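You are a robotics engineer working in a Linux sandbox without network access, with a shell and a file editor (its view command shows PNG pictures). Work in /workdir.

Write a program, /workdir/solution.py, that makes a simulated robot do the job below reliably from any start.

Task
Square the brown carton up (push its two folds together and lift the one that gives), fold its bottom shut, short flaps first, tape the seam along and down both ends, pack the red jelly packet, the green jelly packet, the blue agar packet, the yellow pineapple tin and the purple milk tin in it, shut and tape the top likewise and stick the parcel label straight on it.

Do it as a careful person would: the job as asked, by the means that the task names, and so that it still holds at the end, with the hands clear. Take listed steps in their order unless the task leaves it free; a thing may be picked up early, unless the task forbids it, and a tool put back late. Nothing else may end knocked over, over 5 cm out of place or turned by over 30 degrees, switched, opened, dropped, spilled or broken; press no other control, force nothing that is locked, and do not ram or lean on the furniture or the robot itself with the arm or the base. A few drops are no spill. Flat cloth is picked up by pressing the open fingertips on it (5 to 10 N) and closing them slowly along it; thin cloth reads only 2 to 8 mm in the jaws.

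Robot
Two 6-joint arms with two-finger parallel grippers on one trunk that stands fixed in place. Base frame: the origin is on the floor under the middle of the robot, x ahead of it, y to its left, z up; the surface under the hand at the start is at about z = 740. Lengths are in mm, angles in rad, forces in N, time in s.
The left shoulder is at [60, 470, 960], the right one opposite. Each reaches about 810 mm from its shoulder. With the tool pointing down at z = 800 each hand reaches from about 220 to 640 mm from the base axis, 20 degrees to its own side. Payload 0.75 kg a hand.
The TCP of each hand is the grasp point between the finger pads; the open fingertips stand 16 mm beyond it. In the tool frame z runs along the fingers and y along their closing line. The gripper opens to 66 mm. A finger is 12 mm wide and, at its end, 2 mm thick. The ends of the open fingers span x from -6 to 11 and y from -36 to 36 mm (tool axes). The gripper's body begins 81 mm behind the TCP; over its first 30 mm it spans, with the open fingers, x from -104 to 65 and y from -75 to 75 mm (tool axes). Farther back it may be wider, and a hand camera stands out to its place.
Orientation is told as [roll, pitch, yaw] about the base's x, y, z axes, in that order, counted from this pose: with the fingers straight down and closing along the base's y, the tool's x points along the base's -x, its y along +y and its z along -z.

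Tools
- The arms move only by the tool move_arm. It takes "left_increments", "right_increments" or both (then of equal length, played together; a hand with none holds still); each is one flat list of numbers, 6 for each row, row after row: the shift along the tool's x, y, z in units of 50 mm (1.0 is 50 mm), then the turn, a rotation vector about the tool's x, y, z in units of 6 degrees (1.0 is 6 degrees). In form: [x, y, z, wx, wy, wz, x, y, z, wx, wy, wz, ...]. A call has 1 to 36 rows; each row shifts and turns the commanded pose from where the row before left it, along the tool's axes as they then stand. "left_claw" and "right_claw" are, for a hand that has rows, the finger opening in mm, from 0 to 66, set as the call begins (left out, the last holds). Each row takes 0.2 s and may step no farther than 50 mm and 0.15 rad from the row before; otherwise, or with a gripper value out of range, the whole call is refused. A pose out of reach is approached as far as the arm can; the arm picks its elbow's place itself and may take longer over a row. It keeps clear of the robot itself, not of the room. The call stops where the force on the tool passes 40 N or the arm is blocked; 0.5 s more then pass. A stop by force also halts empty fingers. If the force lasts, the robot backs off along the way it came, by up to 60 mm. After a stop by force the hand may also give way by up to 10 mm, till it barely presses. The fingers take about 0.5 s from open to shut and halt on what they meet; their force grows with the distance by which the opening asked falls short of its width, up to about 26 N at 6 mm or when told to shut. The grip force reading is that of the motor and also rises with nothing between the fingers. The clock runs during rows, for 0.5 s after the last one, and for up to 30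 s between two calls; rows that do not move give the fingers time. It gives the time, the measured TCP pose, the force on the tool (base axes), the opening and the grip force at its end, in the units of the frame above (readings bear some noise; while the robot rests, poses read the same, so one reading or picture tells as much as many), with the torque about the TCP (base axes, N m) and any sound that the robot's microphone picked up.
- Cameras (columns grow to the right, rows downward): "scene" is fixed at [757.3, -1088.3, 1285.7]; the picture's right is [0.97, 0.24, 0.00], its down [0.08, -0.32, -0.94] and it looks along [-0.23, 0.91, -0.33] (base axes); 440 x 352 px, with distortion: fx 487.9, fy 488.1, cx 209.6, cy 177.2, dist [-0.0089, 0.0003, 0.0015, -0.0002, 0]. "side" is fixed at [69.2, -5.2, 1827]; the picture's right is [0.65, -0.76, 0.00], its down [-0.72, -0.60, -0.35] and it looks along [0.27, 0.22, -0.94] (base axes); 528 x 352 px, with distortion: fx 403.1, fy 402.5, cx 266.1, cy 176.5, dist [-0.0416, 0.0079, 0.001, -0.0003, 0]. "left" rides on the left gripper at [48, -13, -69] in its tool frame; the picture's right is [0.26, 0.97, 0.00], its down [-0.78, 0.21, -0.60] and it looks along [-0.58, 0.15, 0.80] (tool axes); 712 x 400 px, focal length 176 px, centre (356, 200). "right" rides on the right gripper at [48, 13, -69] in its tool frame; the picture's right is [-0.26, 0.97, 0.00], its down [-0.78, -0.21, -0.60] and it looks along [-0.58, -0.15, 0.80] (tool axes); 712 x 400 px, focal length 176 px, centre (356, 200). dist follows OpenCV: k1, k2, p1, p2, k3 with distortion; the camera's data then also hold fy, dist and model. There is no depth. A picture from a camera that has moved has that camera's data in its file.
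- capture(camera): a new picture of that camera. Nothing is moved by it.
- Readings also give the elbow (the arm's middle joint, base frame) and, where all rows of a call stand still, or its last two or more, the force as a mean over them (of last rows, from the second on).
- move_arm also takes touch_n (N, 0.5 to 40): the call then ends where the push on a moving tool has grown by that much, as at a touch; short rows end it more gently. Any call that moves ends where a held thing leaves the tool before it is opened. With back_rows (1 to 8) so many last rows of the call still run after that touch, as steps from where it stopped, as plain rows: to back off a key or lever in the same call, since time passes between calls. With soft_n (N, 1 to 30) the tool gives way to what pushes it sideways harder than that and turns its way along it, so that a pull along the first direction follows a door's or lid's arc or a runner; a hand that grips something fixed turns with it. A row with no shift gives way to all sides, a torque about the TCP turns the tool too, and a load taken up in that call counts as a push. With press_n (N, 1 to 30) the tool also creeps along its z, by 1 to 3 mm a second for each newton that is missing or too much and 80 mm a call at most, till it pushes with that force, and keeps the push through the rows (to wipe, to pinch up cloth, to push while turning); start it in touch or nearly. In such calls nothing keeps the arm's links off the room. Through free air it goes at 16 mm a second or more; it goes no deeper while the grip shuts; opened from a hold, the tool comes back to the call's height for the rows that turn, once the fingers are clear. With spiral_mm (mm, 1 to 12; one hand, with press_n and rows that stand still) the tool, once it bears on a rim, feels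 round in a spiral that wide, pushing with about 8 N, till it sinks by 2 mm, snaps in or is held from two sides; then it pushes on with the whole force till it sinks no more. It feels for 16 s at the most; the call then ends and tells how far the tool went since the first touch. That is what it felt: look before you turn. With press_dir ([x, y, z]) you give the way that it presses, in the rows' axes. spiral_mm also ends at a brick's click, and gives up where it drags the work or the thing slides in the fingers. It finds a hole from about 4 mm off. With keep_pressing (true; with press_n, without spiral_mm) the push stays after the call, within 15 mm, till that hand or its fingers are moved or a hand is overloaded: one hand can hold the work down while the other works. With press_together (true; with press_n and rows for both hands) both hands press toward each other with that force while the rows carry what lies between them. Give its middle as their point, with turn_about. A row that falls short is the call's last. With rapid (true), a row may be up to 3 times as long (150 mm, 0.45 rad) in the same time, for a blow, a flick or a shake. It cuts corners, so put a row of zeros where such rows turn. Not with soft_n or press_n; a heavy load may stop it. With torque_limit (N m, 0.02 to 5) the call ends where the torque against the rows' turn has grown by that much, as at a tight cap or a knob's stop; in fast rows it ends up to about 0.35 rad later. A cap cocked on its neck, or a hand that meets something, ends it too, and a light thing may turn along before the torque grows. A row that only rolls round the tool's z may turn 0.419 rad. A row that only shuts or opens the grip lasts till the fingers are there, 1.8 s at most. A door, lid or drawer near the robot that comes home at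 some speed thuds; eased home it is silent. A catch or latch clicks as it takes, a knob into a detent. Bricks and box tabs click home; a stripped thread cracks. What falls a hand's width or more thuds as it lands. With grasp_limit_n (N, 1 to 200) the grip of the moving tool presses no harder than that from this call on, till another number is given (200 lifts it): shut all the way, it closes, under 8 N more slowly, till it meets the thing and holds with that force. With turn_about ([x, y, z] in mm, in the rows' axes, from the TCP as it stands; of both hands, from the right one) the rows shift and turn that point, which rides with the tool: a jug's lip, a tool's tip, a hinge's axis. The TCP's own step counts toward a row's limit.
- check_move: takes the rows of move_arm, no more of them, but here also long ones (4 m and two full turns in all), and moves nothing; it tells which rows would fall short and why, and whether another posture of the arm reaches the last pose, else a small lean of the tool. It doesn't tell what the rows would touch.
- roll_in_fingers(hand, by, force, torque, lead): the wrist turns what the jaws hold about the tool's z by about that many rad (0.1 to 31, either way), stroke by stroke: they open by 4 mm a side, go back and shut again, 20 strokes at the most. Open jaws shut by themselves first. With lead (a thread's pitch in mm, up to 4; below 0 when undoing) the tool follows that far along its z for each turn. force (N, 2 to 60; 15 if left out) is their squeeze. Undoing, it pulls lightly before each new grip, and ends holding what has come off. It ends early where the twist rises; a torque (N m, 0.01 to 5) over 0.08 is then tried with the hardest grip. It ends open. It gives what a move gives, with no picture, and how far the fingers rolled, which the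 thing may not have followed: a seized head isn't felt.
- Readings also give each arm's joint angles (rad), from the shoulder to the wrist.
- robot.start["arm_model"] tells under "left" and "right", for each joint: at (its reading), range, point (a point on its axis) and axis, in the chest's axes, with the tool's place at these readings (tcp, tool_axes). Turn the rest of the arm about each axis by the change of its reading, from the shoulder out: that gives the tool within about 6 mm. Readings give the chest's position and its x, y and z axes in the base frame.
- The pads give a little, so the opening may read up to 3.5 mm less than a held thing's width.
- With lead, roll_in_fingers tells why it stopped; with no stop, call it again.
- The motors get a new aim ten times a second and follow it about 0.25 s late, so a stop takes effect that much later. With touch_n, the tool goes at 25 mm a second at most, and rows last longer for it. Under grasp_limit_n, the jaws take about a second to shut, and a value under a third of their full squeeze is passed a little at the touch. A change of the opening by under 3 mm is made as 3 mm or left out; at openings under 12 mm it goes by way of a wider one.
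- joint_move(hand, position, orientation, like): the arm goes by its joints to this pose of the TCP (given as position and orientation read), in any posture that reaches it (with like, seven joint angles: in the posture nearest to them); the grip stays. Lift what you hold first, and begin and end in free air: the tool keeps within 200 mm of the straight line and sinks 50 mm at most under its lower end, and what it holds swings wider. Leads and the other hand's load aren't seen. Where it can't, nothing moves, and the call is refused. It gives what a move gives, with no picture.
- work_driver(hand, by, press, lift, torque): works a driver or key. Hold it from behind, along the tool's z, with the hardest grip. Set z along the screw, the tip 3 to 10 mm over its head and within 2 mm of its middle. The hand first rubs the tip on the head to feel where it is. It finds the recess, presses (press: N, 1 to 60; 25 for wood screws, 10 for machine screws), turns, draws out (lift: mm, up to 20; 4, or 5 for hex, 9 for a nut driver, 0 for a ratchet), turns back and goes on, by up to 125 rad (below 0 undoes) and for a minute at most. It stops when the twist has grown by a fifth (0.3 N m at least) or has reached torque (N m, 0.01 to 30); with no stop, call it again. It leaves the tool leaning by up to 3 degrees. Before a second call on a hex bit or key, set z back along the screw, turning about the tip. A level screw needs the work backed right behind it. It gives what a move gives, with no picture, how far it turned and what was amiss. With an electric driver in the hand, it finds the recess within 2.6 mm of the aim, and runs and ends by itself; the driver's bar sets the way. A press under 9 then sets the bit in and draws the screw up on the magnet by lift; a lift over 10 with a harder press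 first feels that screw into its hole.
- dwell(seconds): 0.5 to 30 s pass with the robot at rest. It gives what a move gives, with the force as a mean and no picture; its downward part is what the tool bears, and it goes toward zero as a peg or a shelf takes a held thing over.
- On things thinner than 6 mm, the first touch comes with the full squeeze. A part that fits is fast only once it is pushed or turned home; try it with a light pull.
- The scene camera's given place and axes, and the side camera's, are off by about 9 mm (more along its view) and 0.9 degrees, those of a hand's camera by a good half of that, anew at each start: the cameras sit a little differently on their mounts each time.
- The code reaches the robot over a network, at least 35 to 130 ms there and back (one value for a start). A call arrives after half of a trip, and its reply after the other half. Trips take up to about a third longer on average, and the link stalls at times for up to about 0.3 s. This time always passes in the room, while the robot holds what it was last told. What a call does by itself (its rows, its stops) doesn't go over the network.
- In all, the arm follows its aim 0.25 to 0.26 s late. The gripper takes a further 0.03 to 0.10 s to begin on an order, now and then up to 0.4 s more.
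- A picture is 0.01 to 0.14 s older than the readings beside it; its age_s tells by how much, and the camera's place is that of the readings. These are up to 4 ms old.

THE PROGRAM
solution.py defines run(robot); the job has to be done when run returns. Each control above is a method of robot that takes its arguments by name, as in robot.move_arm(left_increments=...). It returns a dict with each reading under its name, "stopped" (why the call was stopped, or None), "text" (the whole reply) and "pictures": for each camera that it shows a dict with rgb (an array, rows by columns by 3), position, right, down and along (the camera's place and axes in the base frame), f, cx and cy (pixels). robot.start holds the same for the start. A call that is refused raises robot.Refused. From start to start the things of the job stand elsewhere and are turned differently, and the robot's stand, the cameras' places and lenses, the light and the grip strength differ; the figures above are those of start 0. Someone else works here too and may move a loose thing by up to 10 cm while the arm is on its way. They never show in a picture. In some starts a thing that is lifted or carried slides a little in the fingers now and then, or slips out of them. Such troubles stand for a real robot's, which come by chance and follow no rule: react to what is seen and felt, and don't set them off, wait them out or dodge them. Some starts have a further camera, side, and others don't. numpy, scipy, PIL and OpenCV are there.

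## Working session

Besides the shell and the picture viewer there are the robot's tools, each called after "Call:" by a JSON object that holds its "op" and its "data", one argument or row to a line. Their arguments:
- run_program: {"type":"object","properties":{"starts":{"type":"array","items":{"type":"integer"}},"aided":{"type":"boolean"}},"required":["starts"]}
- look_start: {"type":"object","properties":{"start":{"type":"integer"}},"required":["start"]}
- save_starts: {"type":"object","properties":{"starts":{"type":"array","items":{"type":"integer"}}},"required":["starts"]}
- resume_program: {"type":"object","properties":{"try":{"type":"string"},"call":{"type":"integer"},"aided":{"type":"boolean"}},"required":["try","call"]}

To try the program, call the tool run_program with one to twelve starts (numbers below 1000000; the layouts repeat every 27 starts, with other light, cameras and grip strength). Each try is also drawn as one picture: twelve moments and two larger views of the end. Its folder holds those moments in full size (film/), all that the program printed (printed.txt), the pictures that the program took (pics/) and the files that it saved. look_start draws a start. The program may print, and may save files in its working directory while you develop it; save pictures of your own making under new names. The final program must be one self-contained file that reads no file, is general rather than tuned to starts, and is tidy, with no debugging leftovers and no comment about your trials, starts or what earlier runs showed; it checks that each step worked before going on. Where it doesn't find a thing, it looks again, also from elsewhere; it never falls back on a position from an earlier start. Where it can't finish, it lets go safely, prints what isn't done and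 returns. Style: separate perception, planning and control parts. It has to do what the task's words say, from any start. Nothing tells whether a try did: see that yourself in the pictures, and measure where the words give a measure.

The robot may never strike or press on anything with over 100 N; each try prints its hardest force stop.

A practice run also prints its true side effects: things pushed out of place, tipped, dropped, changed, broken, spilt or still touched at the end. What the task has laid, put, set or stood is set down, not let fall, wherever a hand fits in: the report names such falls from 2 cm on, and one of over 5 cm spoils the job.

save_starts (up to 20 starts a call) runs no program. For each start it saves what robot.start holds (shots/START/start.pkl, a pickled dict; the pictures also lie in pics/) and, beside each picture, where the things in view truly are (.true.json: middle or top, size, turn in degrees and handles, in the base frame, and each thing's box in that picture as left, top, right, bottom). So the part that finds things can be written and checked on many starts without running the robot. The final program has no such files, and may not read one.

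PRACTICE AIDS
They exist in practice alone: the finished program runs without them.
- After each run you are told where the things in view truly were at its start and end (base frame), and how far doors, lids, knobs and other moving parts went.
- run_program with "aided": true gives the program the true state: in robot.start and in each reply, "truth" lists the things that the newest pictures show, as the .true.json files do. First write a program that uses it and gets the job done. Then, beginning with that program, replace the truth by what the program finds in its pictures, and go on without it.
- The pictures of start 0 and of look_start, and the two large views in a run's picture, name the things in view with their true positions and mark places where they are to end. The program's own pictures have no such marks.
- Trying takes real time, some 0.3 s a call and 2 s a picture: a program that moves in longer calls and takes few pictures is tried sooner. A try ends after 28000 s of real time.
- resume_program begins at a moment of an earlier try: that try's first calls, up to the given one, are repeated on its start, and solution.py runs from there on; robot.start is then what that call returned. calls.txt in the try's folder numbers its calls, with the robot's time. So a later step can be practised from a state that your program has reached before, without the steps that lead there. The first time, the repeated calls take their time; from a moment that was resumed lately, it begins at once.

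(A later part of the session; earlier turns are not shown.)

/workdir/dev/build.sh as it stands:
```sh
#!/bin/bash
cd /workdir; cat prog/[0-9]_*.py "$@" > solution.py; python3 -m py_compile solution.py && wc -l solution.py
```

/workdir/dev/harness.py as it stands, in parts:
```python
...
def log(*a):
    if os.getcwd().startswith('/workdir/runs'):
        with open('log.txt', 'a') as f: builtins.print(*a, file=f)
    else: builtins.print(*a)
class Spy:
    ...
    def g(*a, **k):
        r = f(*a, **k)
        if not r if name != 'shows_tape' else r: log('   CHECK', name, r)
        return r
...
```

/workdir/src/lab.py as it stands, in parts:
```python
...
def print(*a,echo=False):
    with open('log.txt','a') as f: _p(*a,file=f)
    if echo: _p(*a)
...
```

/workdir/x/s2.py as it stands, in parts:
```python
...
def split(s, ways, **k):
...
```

Call:
{"op": "resume_program", "data": {
  "try": "146_start1032",
  "call": 93,
  "aided": true
}}

```text
start 1032: the program ran to its end; ended at 284 s after 50 calls; force stops 0; side effects: none; picture: runs/152_start1032/film.png
truly, at the start (base frame, mm): brown carton middle [436.0, 23.0, 742.0], turned -77.0 degrees; red jelly packet middle [348.0, 277.0, 755.0], turned -92.0 degrees; brown carton inside top [397.0, 14.0, 818.0], turned -77.0 degrees; green jelly packet middle [415.0, 260.0, 755.0], turned -90.0 degrees; blue agar packet middle [434.0, 402.0, 752.0], turned -75.0 degrees; yellow pineapple tin middle [314.0, 392.0, 758.0], turned -85.0 degrees; purple milk tin middle [379.0, -428.0, 757.0], turned -95.0 degrees; parcel label middle [555.0, 304.0, 815.0], turned -66.0 degrees; label feeder middle [579.0, 314.0, 777.0], turned -66.0 degrees; brown carton left bottom flap middle [351.0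, 34.0, 748.0], turned to 0.0 degrees (shut 90.0, open 0.0); brown carton front bottom flap middle [354.0, 4.0, 742.0], turned to 0.0 degrees (shut 90.0, open 0.0); brown carton left wall middle [429.0, 52.0, 748.0], turned to 2.0 degrees (shut 90.0, open 0.0); brown carton back bottom flap middle [387.0, -142.0, 751.0], turned to 0.0 degrees (shut 90.0, open 0.0); brown carton left top flap middle [507.0, 70.0, 748.0], turned to 0.0 degrees (shut 90.0, open 0.0); brown carton right bottom flap middle [398.0, -171.0, 744.0], turned to -0.0 degrees (shut 90.0, open 0.0); brown carton back wall middle [469.0, -124.0, 751.0], turned to 178.0 degrees (shut 90.0, open 0.0)
truly, at the end (base frame, mm): brown carton middle [343.0, -51.0, 861.0], turned -46.0 degrees; red jelly packet middle [348.0, 277.0, 755.0], turned -92.0 degrees; brown carton inside top [398.0, 2.0, 901.0], turned -46.0 degrees; green jelly packet middle [415.0, 260.0, 755.0], turned -90.0 degrees; blue agar packet middle [434.0, 402.0, 752.0], turned -75.0 degrees; yellow pineapple tin middle [314.0, 392.0, 758.0], turned -85.0 degrees; purple milk tin middle [379.0, -428.0, 757.0], turned -95.0 degrees; parcel label middle [555.0, 304.0, 815.0], turned -66.0 degrees; brown carton front bottom flap middle [364.0, -30.0, 931.0], turned to 52.3 degrees (shut 90.0, open 0.0); brown carton back bottom flap middle [436.0, 30.0, 930.0], turned to 52.3 degrees (shut 90.0, open 0.0); brown carton left bottom flap middle [351.0, 49.0, 897.0], turned to 99.9 degrees (shut 90.0, open 0.0); brown carton right bottom flap middle [449.0, -49.0, 895.0], turned to 102.1 degrees (shut 90.0, open 0.0); brown carton left wall middle [326.0, 77.0, 861.0], turned to 87.6 degrees (shut 90.0, open 0.0); brown carton back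 wall middle [457.0, 51.0, 861.0], turned to 92.4 degrees (shut 90.0, open 0.0); brown carton right wall middle [474.0, -77.0, 861.0], turned to 87.6 degrees (shut 90.0, open 0.0); brown carton left top flap middle [326.0, 77.0, 782.0], turned to 0.0 degrees (shut 90.0, open 0.0)
truly, parts that move: brown carton left bottom flap turns from 90 (shut) to 0 (open) degrees: 0 at the start, -0.8 to 172 on the way, 99.9 at the end; brown carton front bottom flap turns from 90 (shut) to 0 (open) degrees: 0 at the start, -1.4 to 90.6 on the way, 52.3 at the end; brown carton left wall turns from 90 (shut) to 0 (open) degrees: 2 at the start, 2 to 90.3 on the way, 87.6 at the end; brown carton back bottom flap turns from 90 (shut) to 0 (open) degrees: 0 at the start, -1.5 to 90.6 on the way, 52.3 at the end; brown carton left top flap turns from 90 (shut) to 0 (open) degrees: 0 at the start, 0 to 0 on the way, 0 at the end; brown carton right bottom flap turns from 90 (shut) to 0 (open) degrees: -0 at the start, -0 to 172 on the way, 102.1 at the end; brown carton back wall turns from 90 (shut) to 0 (open) degrees: 178 at the start, 89.7 to 178 on the way, 92.4 at the end; brown carton right wall turns from 90 (shut) to 0 (open) degrees: 90.3 at the start, 86.7 to 90.3 on the way, 87.6 at the end
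fold_bottom 143;
```

Call:
{"op": "resume_program", "data": {
  "try": "146_start1033",
  "call": 93,
  "aided": true
}}

```text
start 1033: the program ran to its end; ended at 312 s after 64 calls; force stops 0; side effects: none; picture: runs/153_start1033/film.png
truly, at the start (base frame, mm): brown carton middle [440.0, -13.0, 742.0], turned -96.0 degrees; red jelly packet middle [299.0, 198.0, 755.0], turned -99.0 degrees; brown carton inside top [401.0, -9.0, 818.0], turned -96.0 degrees; green jelly packet middle [414.0, 221.0, 755.0], turned -92.0 degrees; blue agar packet middle [407.0, 323.0, 752.0], turned -88.0 degrees; yellow pineapple tin middle [320.0, 332.0, 758.0], turned -97.0 degrees; purple milk tin middle [369.0, -496.0, 757.0], turned -90.0 degrees; parcel label middle [583.0, 287.0, 815.0], turned -105.0 degrees; brown carton back bottom flap middle [341.0, -153.0, 751.0], turned to 0.0 degrees (shut 90.0, open 0.0); brown carton front bottom flap middle [357.0, -4.0, 742.0], turned to 0.0 degrees (shut 90.0, open 0.0); brown carton left bottom flap middle [364.0, 26.0, 748.0], turned to 0.0 degrees (shut 90.0, open 0.0); brown carton right bottom flap middle [342.0, -183.0, 744.0], turned to -0.0 degrees (shut 90.0, open 0.0); brown carton back wall middle [425.0, -162.0, 751.0], turned to 178.0 degrees (shut 90.0, open 0.0); brown carton left wall middle [444.0, 17.0, 748.0], turned to 2.0 degrees (shut 90.0, open 0.0); brown carton right wall middle [421.0, -192.0, 744.0], turned to 2.0 degrees (shut 90.0, open 0.0); label feeder middle [608.0, 280.0, 777.0], turned -105.0 degrees
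truly, at the end (base frame, mm): brown carton middle [344.0, -49.0, 861.0], turned -46.0 degrees; red jelly packet middle [299.0, 198.0, 755.0], turned -99.0 degrees; brown carton inside top [399.0, 4.0, 901.0], turned -46.0 degrees; green jelly packet middle [414.0, 221.0, 755.0], turned -92.0 degrees; blue agar packet middle [407.0, 323.0, 752.0], turned -88.0 degrees; yellow pineapple tin middle [320.0, 332.0, 758.0], turned -97.0 degrees; purple milk tin middle [369.0, -496.0, 757.0], turned -90.0 degrees; parcel label middle [583.0, 287.0, 815.0], turned -105.0 degrees; brown carton front bottom flap middle [365.0, -28.0, 931.0], turned to 52.2 degrees (shut 90.0, open 0.0); brown carton back bottom flap middle [437.0, 31.0, 931.0], turned to 52.2 degrees (shut 90.0, open 0.0); brown carton left bottom flap middle [352.0, 50.0, 897.0], turned to 98.9 degrees (shut 90.0, open 0.0); brown carton right bottom flap middle [450.0, -47.0, 897.0], turned to 99.8 degrees (shut 90.0, open 0.0); brown carton left wall middle [327.0, 79.0, 861.0], turned to 87.4 degrees (shut 90.0, open 0.0); brown carton back wall middle [459.0, 52.0, 861.0], turned to 92.6 degrees (shut 90.0, open 0.0); brown carton right wall middle [475.0, -75.0, 861.0], turned to 87.4 degrees (shut 90.0, open 0.0); brown carton left top flap middle [327.0, 79.0, 782.0], turned to 0.0 degrees (shut 90.0, open 0.0)
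truly, parts that move: brown carton back bottom flap turns from 90 (shut) to 0 (open) degrees: 0 at the start, -2.6 to 90.6 on the way, 52.2 at the end; brown carton front bottom flap turns from 90 (shut) to 0 (open) degrees: 0 at the start, -2.5 to 90.5 on the way, 52.2 at the end; brown carton left bottom flap turns from 90 (shut) to 0 (open) degrees: 0 at the start, -1 to 172 on the way, 98.9 at the end; brown carton right bottom flap turns from 90 (shut) to 0 (open) degrees: -0 at the start, -1.1 to 172 on the way, 99.8 at the end; brown carton back wall turns from 90 (shut) to 0 (open) degrees: 178 at the start, 45 to 178 on the way, 92.6 at the end; brown carton left wall turns from 90 (shut) to 0 (open) degrees: 2 at the start, 2 to 135 on the way, 87.4 at the end; brown carton right wall turns from 90 (shut) to 0 (open) degrees: 2 at the start, 2 to 135 on the way, 87.4 at the end; brown carton right top flap turns from 90 (shut) to 0 (open) degrees: -0 at the start, -0 to -0 on the way, -0 at the end
fold_bottom 157;
```

```bash
cd /workdir && for r in 152 153; do cat runs/${r}_*/log.txt | sed 's/fold_bottom //; s/ t:.*//; s/ t90 / /' | awk '/^#/{printf "\n%s",$0;next} /^      T/{sub(/^ +/," ");printf "%s",$0;next} {printf "\n%s",$0}' | cut -c1-210; done
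```

```text
RESUMED 146_start1032/after_stand_up.pkl 1.1
variant 0
#94 l [306 117 1008] e[1 1 -1] F[-3 7 -2] g66/0 | r [512 -118 1010] e[1 -1 0] F[-7 -6 -2] g66/0   T [347.0, -56.0, 861.0] y-48 sh 90 b:1,0,0,-1
#96 l [358 81 909] e[6 -4 15] F[ 9 -12 6] g66/1 | r [469 -48 897] e[-16 19 3] F[-1 6 6] g65/0   T [361.0, -68.0, 861.0] y-48 sh 88 b:-1,147,-2,115
#98 l [355 84 907] e[3 -1 14] F[4 -5 8] g14/9 | r [477 -56 893] e[-9 10 0] F[-4 -2 3] g0/26   T [344.0, -50.0, 861.0] y-49 sh 87 b:?,149,-1,139
#100 l [356 83 909] e[4 -2 16] F[2 -4 3] g51/2 | r [472 -52 893] e[-13 14 -1] F[-2 5 6] g49/0   T [357.0, -64.0, 861.0] y-49 sh 87 b:-1,152,-1,127
#102 l [328 91 1014] e[0 1 -1] F[0 -1 -5] g50/0 | r [489 -90 1014] e[1 -1 -1] F[8 8 1] g50/0   T [360.0, -69.0, 861.0] y-50 sh 87 b:-1,93,-1,79
#104 l [369 114 1103] e[1 -1 0] F[7 -6 4] g66/0 | r [370 -119 1100] e[2 0 -3] F[6 6 3] g66/0   T [360.0, -69.0, 861.0] y-50 sh 87 b:-1,93,-1,79
   fit card [423 -19 -50  87  -1  94  -1  79] m0.93 n358 s0.5
#108 l [416 164 928] e[0 0 0] F[2 -1 3] g66/0 | r [431 -205 926] e[1 -2 -2] F[1 0 3] g66/0   T [360.0, -69.0, 861.0] y-50 sh 87 b:-1,93,-1,79
#111 l [395 182 929] e[1 -1 1] F[-1 0 -4] g66/0 | r [418 -184 927] e[1 0 -1] F[1 1 -6] g66/0   T [343.0, -53.0, 861.0] y-47 sh 87 b:-1,93,-1,79
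#113 l [368 115 1102] e[1 -2 -1] F[0 -1 -5] g66/0 | r [367 -117 1101] e[0 0 -1] F[0 0 -4] g66/0   T [343.0, -53.0, 861.0] y-47 sh 87 b:-1,93,-1,79
   fit card [403   1 -47  87  -2  96   0  78] m0.87 n362 s0.5
#117 l [298 115 1009] e[0 -1 -1] F[-4 9 -3] g66/0 | r [514 -111 1009] e[2 0 0] F[-7 -5 -3] g66/0   T [343.0, -53.0, 861.0] y-47 sh 87 b:-1,93,-1,79
#119 l [346 87 895] e[3 -1 2] F[1 -2 6] g66/0 | r [487 -64 895] e[1 0 1] F[0 1 5] g66/0   T [343.0, -53.0, 861.0] y-47 sh 88 b:?,127,-1,128
#121 l [345 88 891] e[2 0 -2] F[3 -5 7] g6/29 | r [485 -64 890] e[-1 -1 -3] F[-5 -6 0] g6/27   T [343.0, -54.0, 861.0] y-47 sh 89 b:?,172,-1,172
#123 l [346 88 892] e[2 0 -2] F[-1 3 0] g50/0 | r [485 -63 889] e[-1 0 -4] F[-3 -2 2] g50/0   T [343.0, -54.0, 861.0] y-47 sh 89 b:?,139,-1,138
#125 l [325 90 1015] e[3 0 0] F[1 0 -4] g50/0 | r [487 -85 1012] e[0 0 -2] F[10 9 2] g50/0   T [343.0, -53.0, 861.0] y-47 sh 89 b:-1,102,-1,100
#127 l [365 116 1104] e[1 -1 1] F[7 -6 5] g66/0 | r [364 -116 1100] e[0 0 -3] F[7 7 4] g66/0   T [343.0, -53.0, 861.0] y-47 sh 89 b:-1,102,-1,100
   fit card [401   2 -47  89  -1  99   0  89] m0.86 n333 s0.5
#131 l [464 97 1020] e[4 1 0] F[-7 4 -2] g4/0 | r [340 -93 1017] e[-2 0 -2] F[0 0 4] g3/0   T [343.0, -53.0, 861.0] y-47 sh 89 b:-1,102,-1,100
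#133 l [475 80 976] e[0 -1 0] F[-8 5 0] g4/0 | r [327 -79 974] e[-1 -1 -2] F[1 0 3] g3/0   T [343.0, -53.0, 861.0] y-47 sh 89 b:-1,102,-1,100
#135 l [418 26 924] e[2 -1 1] F[5 -4 12] g4/0 | r [386 -21 924] e[0 2 1] F[-5 -5 9] g3/0   T [342.0, -52.0, 861.0] y-46 sh 87 b:91,102,91,100
#138 l [427 76 1015] e[2 0 0] F[8 -6 0] g4/0 | r [378 -74 1010] e[0 -1 -4] F[5 4 -2] g3/0   T [343.0, -51.0, 861.0] y-46 sh 88 b:52,102,52,100
#140 l [366 117 1069] e[3 -1 -1] F[7 -7 3] g66/0 | r [364 -117 1070] e[1 -2 -1] F[3 2 -2] g66/0   T [343.0, -51.0, 861.0] y-46 sh 88 b:52,102,52,100
   fit card [401   3 -46  88  52  84  52  92] m0.96 n370 s0.5
DONE 143 [343.0, -51.0, 861.0] y-46 sh 88 b:52,102,52,100

RESUMED 146_start1033/after_stand_up.pkl 0.6
variant 1
#94 l [298 115 1010] e[0 1 0] F[-2 8 -2] g66/0 | r [507 -115 1011] e[0 1 1] F[-7 -6 -2] g66/0   T [344.0, -54.0, 861.0] y-46 sh 88 b:1,-0,0,0
#96 l [345 85 926] e[3 -1 6] F[2 -2 8] g66/1 | r [482 -64 930] e[0 4 9] F[1 2 10] g66/0   T [349.0, -55.0, 861.0] y-46 sh 87 b:-2,81,-2,80
#98 l [322 89 1015] e[0 1 0] F[1 -1 -4] g66/0 | r [484 -90 1015] e[1 -1 0] F[10 9 2] g66/0   T [345.0, -54.0, 861.0] y-46 sh 86 b:-1,42,-1,41
#100 l [361 114 1102] e[-1 0 -1] F[7 -6 3] g66/0 | r [363 -119 1102] e[1 1 -1] F[7 6 4] g66/0   T [345.0, -54.0, 861.0] y-46 sh 86 b:-1,42,-1,41
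   fit card None
   fit card [405  -4 -46  86  -1  90  -1  91] m0.71 n328 s0.5
#104 l [467 94 1019] e[3 2 0] F[-9 5 0] g5/0 | r [349 -99 1019] e[2 -1 -1] F[1 0 2] g5/0   T [345.0, -54.0, 861.0] y-46 sh 86 b:-1,42,-1,41
#106 l [477 78 975] e[0 1 0] F[-9 5 -1] g5/0 | r [333 -84 974] e[0 0 -1] F[1 -1 2] g5/0   T [345.0, -54.0, 861.0] y-46 sh 86 b:-1,42,-1,41
#108 l [487 87 971] e[67 65 47] F[-6 3 -2] g4/0 | r [376 -48 974] e[-14 -18 50] F[5 4 3] g4/0  STOP stopped in row 14 (left hand): the arm was blocked (hand on something outside); the commanded pose is now the 
   LETGO Stopped('stopped in row 14 (left hand): the arm was blocked (hand on something outside); the command
#110 l [514 117 971] e[26 30 0] F[4 7 0] g65/0 | r [371 -46 974] e[-5 2 0] F[-4 -4 3] g65/0   T [397.0, -31.0, 861.0] y-36 sh 90 b:3,42,3,41
#112 r [375 -87 1004] e[-1 -3 -4] F[7 7 -1] g66/0   T [403.0, -75.0, 861.0] y-20 sh 88 b:1,42,2,41
#115 l [479 119 1002] e[-3 -3 -4] F[10 -6 -1] g66/0   T [403.0, -75.0, 861.0] y-20 sh 88 b:1,42,2,41
#118 l [368 113 1071] e[1 0 0] F[-6 5 -3] g66/0 | r [367 -120 1073] e[0 0 2] F[-5 -4 -2] g66/0   T [403.0, -75.0, 861.0] y-20 sh 88 b:1,42,2,41
   fit card None
   fit card [433  -3 -20  88   1  76   0  76] m0.85 n324 s0.5
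#122 l [339 154 930] e[1 1 2] F[1 -1 4] g66/0 | r [530 -163 926] e[1 -3 -2] F[-1 -1 2] g66/0   T [403.0, -75.0, 861.0] y-20 sh 88 b:1,42,2,41
#125 l [393 182 928] e[-1 -1 0] F[-1 -2 -6] g66/0 | r [416 -182 928] e[0 1 0] F[0 1 -6] g66/0   T [338.0, -49.0, 861.0] y-45 sh 83 b:-2,41,-3,40
#127 l [368 116 1103] e[1 0 0] F[2 -1 -4] g66/0 | r [367 -117 1103] e[0 0 0] F[1 0 -4] g66/0   T [338.0, -49.0, 861.0] y-45 sh 83 b:-2,41,-3,40
   fit card None
   fit card [399  -1 -45  84  -2  76  -3  71] m0.76 n314 s0.5
#131 l [291 113 1009] e[0 1 0] F[-3 9 -3] g66/0 | r [512 -109 1011] e[1 1 1] F[-8 -7 -2] g66/0   T [338.0, -49.0, 861.0] y-45 sh 83 b:-2,41,-3,40
#133 l [341 85 897] e[3 0 3] F[2 -2 8] g66/0 | r [484 -61 897] e[0 2 4] F[2 0 6] g66/0   T [344.0, -54.0, 861.0] y-46 sh 87 b:?,123,-2,125
#135 l [340 87 892] e[2 2 -2] F[-2 0 5] g6/25 | r [485 -63 892] e[1 0 -1] F[-3 -2 5] g6/25   T [342.0, -53.0, 861.0] y-46 sh 89 b:?,172,-2,172
#137 l [340 87 892] e[2 2 -1] F[-2 4 0] g50/0 | r [484 -62 892] e[0 1 -1] F[-2 -4 0] g50/0   T [342.0, -53.0, 861.0] y-46 sh 89 b:?,138,-2,137
#139 l [318 87 1013] e[1 1 -2] F[1 -1 -5] g50/0 | r [486 -83 1015] e[0 1 0] F[8 7 1] g50/0   T [342.0, -53.0, 861.0] y-46 sh 88 b:-1,100,-2,99
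#141 l [361 115 1102] e[0 -1 0] F[8 -7 4] g66/0 | r [362 -117 1101] e[1 1 -1] F[6 7 3] g66/0   T [342.0, -53.0, 861.0] y-46 sh 88 b:-1,100,-2,99
   fit card [400   0 -45  88  -2  92  -1  98] m0.87 n408 s0.5
#145 l [459 96 1021] e[2 0 1] F[-6 4 -1] g4/0 | r [342 -95 1019] e[-1 1 -1] F[1 1 3] g4/0   T [342.0, -53.0, 861.0] y-46 sh 88 b:-1,100,-2,99
#147 l [472 82 975] e[1 1 0] F[-7 5 -1] g4/0 | r [329 -82 975] e[0 -1 -1] F[1 0 3] g4/0   T [342.0, -53.0, 861.0] y-46 sh 88 b:-1,100,-2,99
#149 l [426 35 925] e[11 9 1] F[4 4 12] g4/0 | r [385 -26 926] e[0 -1 2] F[-5 -8 12] g4/0   T [346.0, -47.0, 861.0] y-46 sh 87 b:90,100,91,99
#152 l [424 75 1014] e[2 0 -1] F[8 -7 -2] g4/0 | r [379 -77 1012] e[0 -2 -3] F[4 5 -3] g4/0   T [344.0, -49.0, 861.0] y-46 sh 87 b:52,100,52,99
#154 l [364 115 1068] e[2 -2 -2] F[7 -6 1] g66/0 | r [363 -115 1073] e[1 2 2] F[2 2 -1] g66/0   T [344.0, -49.0, 861.0] y-46 sh 87 b:52,100,52,99
   fit card [402   2 -46  87  52  82  53  91] m0.94 n364 s0.5
DONE 157 [344.0, -49.0, 861.0] y-46 sh 87 b:52,100,52,99
```

```bash
cd /workdir && python3 - <<'E'
import difflib
def seq(s):
    L=[l.split() for l in open(f'runs/145_start{s}/calls.txt')]
    return ''.join({'move_arm':'m','capture':'c','joint_move':'J','dwell':'d'}[l[3]] for l in L),[float(l[1]) for l in L]
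a,_=seq(1035)
for s in (1034,1036,1041):
    b,t=seq(s); print(s,t[-1])
    for op,i1,i2,j1,j2 in difflib.SequenceMatcher(None,a,b,autojunk=False).get_opcodes():
        if op!='equal' and (j2-j1)>2: print('  ',op,i1,i2,j1,j2,'t=%.0f'%t[j1],b[j1:j2])
E
grep -h DONE runs/138_start1024/log.txt | cut -c1-24 | tr '\n' ';'
```

```text
1034 976.7
   insert 190 190 191 222 t=468 mJmJmcmccmccmccmccmccmccmcmmmmm
   insert 224 224 256 287 t=577 cmcmmmmmmJmJmcmccmccmccmccmccmc
1036 1009.8
   insert 74 74 74 105 t=145 mmccmmmmmmJmJmccmccmccmccmccmcc
   insert 193 193 224 249 t=512 JmJmcmccmccmccmccmccmccmc
   insert 196 196 252 291 t=550 mmcmmmmmcmcmmmmmmJmJmcmccmccmccmccmccmc
1041 934.4
   insert 180 180 182 212 t=448 mccmcmcmcmcmcmcmccmccmccmccmcc
DONE survey 36 [473.0, -;DONE park_gun 52 [473.0,;DONE square 77 [466.0, -;DONE stand_up 93 [348.0,;DONE fold_bottom 109 [34;DONE tape1 152 [345.0, -;DONE turn_box 174 [461.0;DONE fill 253 [456.0, 61;DONE fold_top 275 [456.0;DONE tape2 318 [456.0, 6;DONE return_gun 335 [456;DONE stick_label 360 [45;
```

```bash
cd /workdir && cut -d' ' -f1,2,4 runs/145_start1036/calls.txt | sed -n 56,125p | sed 's/move_arm/m/; s/capture/c/; s/joint_move/J/' | tr '\n' ';'; python3 -c "
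from PIL import Image
import glob
f=sorted(glob.glob('runs/145_start1036/pics/*_*.png'))
f=[x for x in f if 64<=int(x.split('/')[-1][:3])<=135]
print([x.split('/')[-1][:5] for x in f])
f=f[:16]
W=Image.new('RGB',(400*4,230*4))
for i,x in enumerate(f): W.paste(Image.open(x).crop((156,0,556,230)),((i%4)*400,(i//4)*230))
W.save('view/a.png')
"
```

```text
56 100.7 m;57 102.3 m;58 105.4 m;59 107.0 m;60 110.2 m;61 110.2 c;62 110.3 c;63 114.1 m;64 115.7 m;65 118.0 m;66 119.8 m;67 120.9 m;68 124.5 m;69 125.5 m;70 126.4 m;71 127.4 m;72 128.3 m;73 131.9 m;74 138.7 m;75 144.7 m;76 147.7 m;77 147.7 c;78 147.8 c;79 153.8 m;80 156.1 m;81 157.3 m;82 160.4 m;83 162.2 m;84 165.7 m;85 167.8 J;86 171.4 m;87 173.7 J;88 176.4 m;89 176.5 c;90 176.5 c;91 179.5 m;92 179.5 c;93 179.6 c;94 182.6 m;95 182.7 c;96 182.7 c;97 185.7 m;98 185.7 c;99 185.8 c;100 189.2 m;101 189.2 c;102 189.3 c;103 192.5 m;104 192.6 c;105 192.6 c;106 196.5 m;107 196.5 c;108 196.6 c;109 202.5 m;110 204.9 m;111 206.1 m;112 210.4 m;113 215.4 m;114 216.6 m;115 218.1 m;116 220.5 m;117 223.2 m;118 226.8 m;119 228.0 m;120 230.6 m;121 231.5 m;122 235.7 m;123 235.8 c;124 235.8 c;125 240.1 m;['066_l', '067_r', '075_l', '076_r', '096_l', '097_r', '111_l', '112_r', '114_l', '115_r', '117_l', '118_r', '120_l', '121_r', '124_l', '125_r', '127_l', '128_r', '131_l', '132_r']
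```

View /workdir/view/a.png

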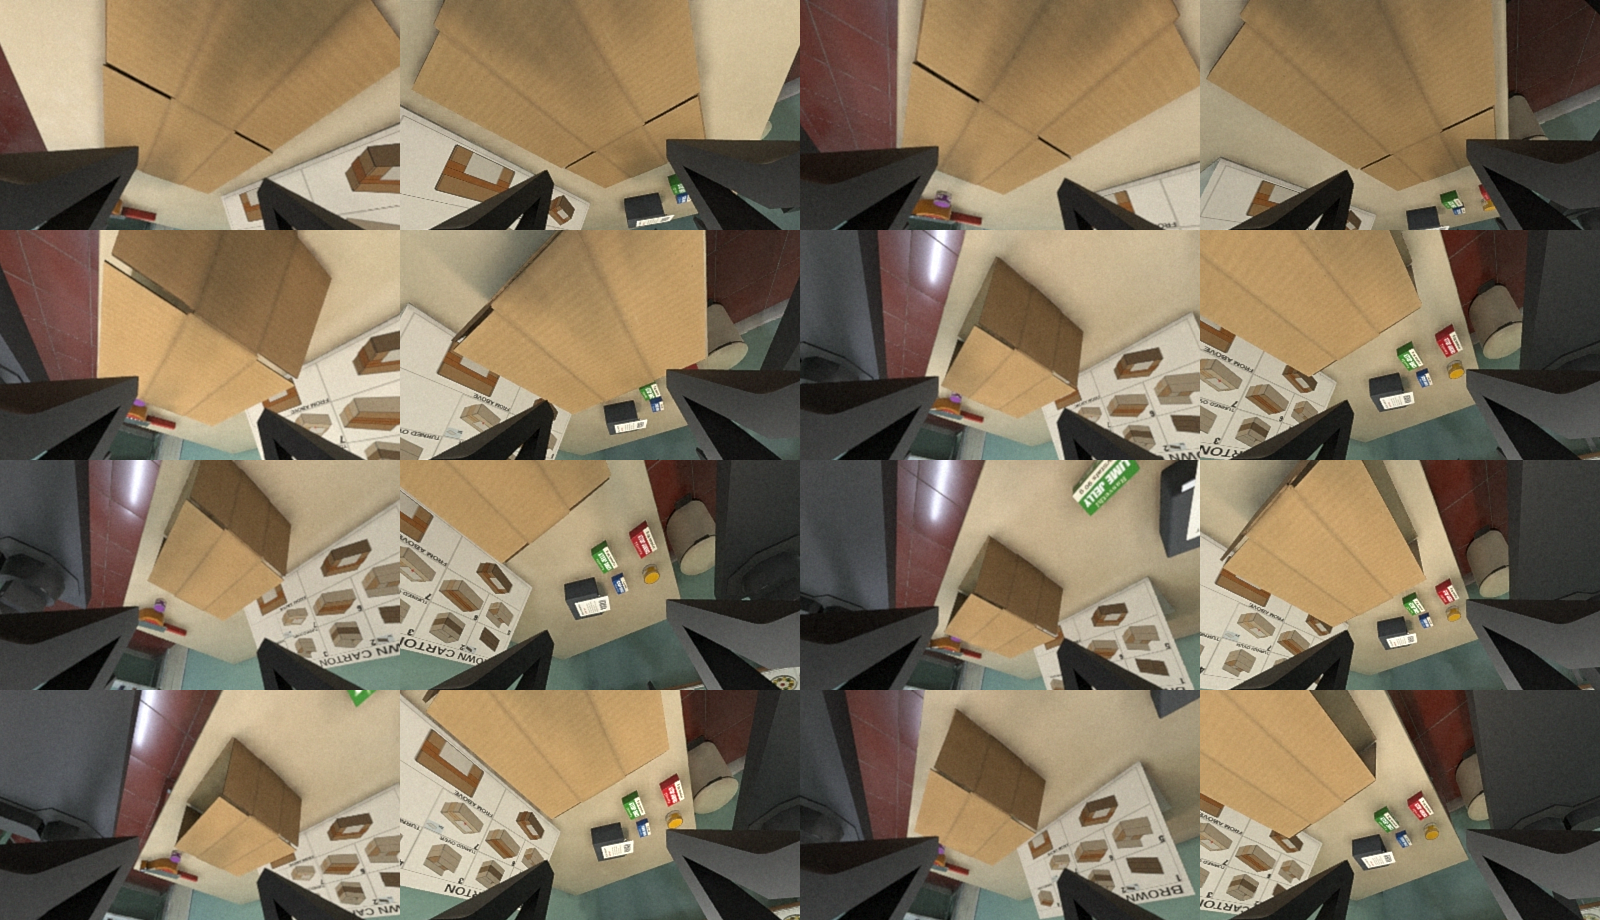

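```bash
cd /workdir && dev/build.sh && cp solution.py x/final_v5.py && cp -r prog x/prog_v5 && python3 -m pyflakes solution.py 2>&1 | head; awk 'length>120' solution.py | head; python3 dev/dry.py "park_gun square stand_up fold_bottom tape1 turn_box fill fold_top tape2 return_gun stick_label" 2>&1 | tail -5; cmp solution.py x/final_v5.py; grep -n "def crease_short_flaps" -A38 solution.py
```

```text
2596 solution.py
python3.13: No module named pyflakes
('fill', 'l platform') 10 layout 4 line [593, 39, 629, 635]
('fill', 'r reach') 13 layout 0 line [607, 602, 39, 629, 635]
('fold_top', 'hands') 14 layout 0 line [667, 39, 674]
('stick_label', 'l platform') 0 layout 0 line [703, 39, 716]
calls 318 rows 2606
2275:    def crease_short_flaps(self):
2276-        """Push them in and pinch them against their walls, so that they stay down."""
2277-        def act(number):
2278-            nonlocal pinched
2279-            pinched, angles = False, self.flaps[1::2]
2280-            self.centre_box(UPRIGHT if max(angles) < 15 else self.flaps)
2281-            arms.travel(firsts(self.box.straddling(OVER_SHORT_FLAP)), 255, claw=OPEN)
2282-            arms.move(self.box.straddling(SHORT_FLAP_IN if min(angles) < 40 else SHORT_FLAP_DOWN), step=12, hold=1)
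2283-            if max(arms.lag(hand)[2] for hand in HANDS) < 16:
2284-                arms.stay(HANDS, 11, claw=0, grip=LIGHT)
2285-                pinched = max(map(arms.gap, HANDS)) < 3 * BOARD
2286-                arms.stay(HANDS, 4, claw=50)
2287-            arms.move(self.box.straddling(OFF_SHORT_FLAP), step=15)
2288-
2289-        def done():
2290-            """The outline tells only whether a flap leans in; that it is creased has to be felt."""
2291-            self.see_box(*((0, right, 0, left) for right in (90, 10) for left in (90, 10)))
2292-            return pinched and min(self.flaps[1::2]) > 45
2293-        arms, pinched = self.arms, False
2294-        self.repeat('the short flaps do not stay down', act, done, 2 * TRIES)
2295-
2296-    def fold_bottom(self):
2297-        def act(number):
2298-            if max(self.flaps[::2]) < 20:
2299-                self.crease_short_flaps()
2300-            self.centre_box(self.flaps, 30, 8)
2301-            outside = {hand: outside_long(self.box, hand, 100, 56) for hand in HANDS}
2302-            arms.travel(firsts(outside), 270, claw=4)
2303-            arms.move(outside, step=15)
2304-            arms.move({hand: folding_long(self.box, hand, 0) for hand in HANDS}, step=7)
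2305-            self.let_long_flaps_go()
2306-        arms = self.arms
2307-        self.repeat('the long flaps do not fold', act, self.long_flaps_folded, TRIES + 1)
2308-
2309-    def let_long_flaps_go(self):
2310-        self.arms.wait(5)
2311-        self.arms.move({hand: off_long(self.box, hand) for hand in HANDS}, step=10)
2312-
2313-    def long_flaps_folded(self):
```

```bash
cd /workdir && python3 - <<'E'
import glob,re,numpy as np
G=[];Zs=[]
for f in sorted(glob.glob('runs/1[0-4]*_start*/log.txt')):
    L=[l for l in open(f) if l.startswith('#') and ' fold_bottom ' in l]
    if len(L)<4: continue
    e=re.findall(r'e\[([^\]]*)\]',L[1]); g=re.findall(r'g(\d+)/',L[2])
    if len(e)==2 and len(g)==2: Zs.append([int(x.split()[2]) for x in e]); G.append(list(map(int,g)))
G=np.array(G);Zs=np.array(Zs); print(len(G)); print(np.sort(G.max(1))[-12:], np.sort(G.min(1))[:8], np.sort(Zs.max(1))[-12:])
E
```

```text
42
[6 7 7 7 7 7 7 7 7 7 7 7] [0 5 5 5 5 6 6 6] [ 6  6  6  6  6  6  6  6  6  6  7 37]
```

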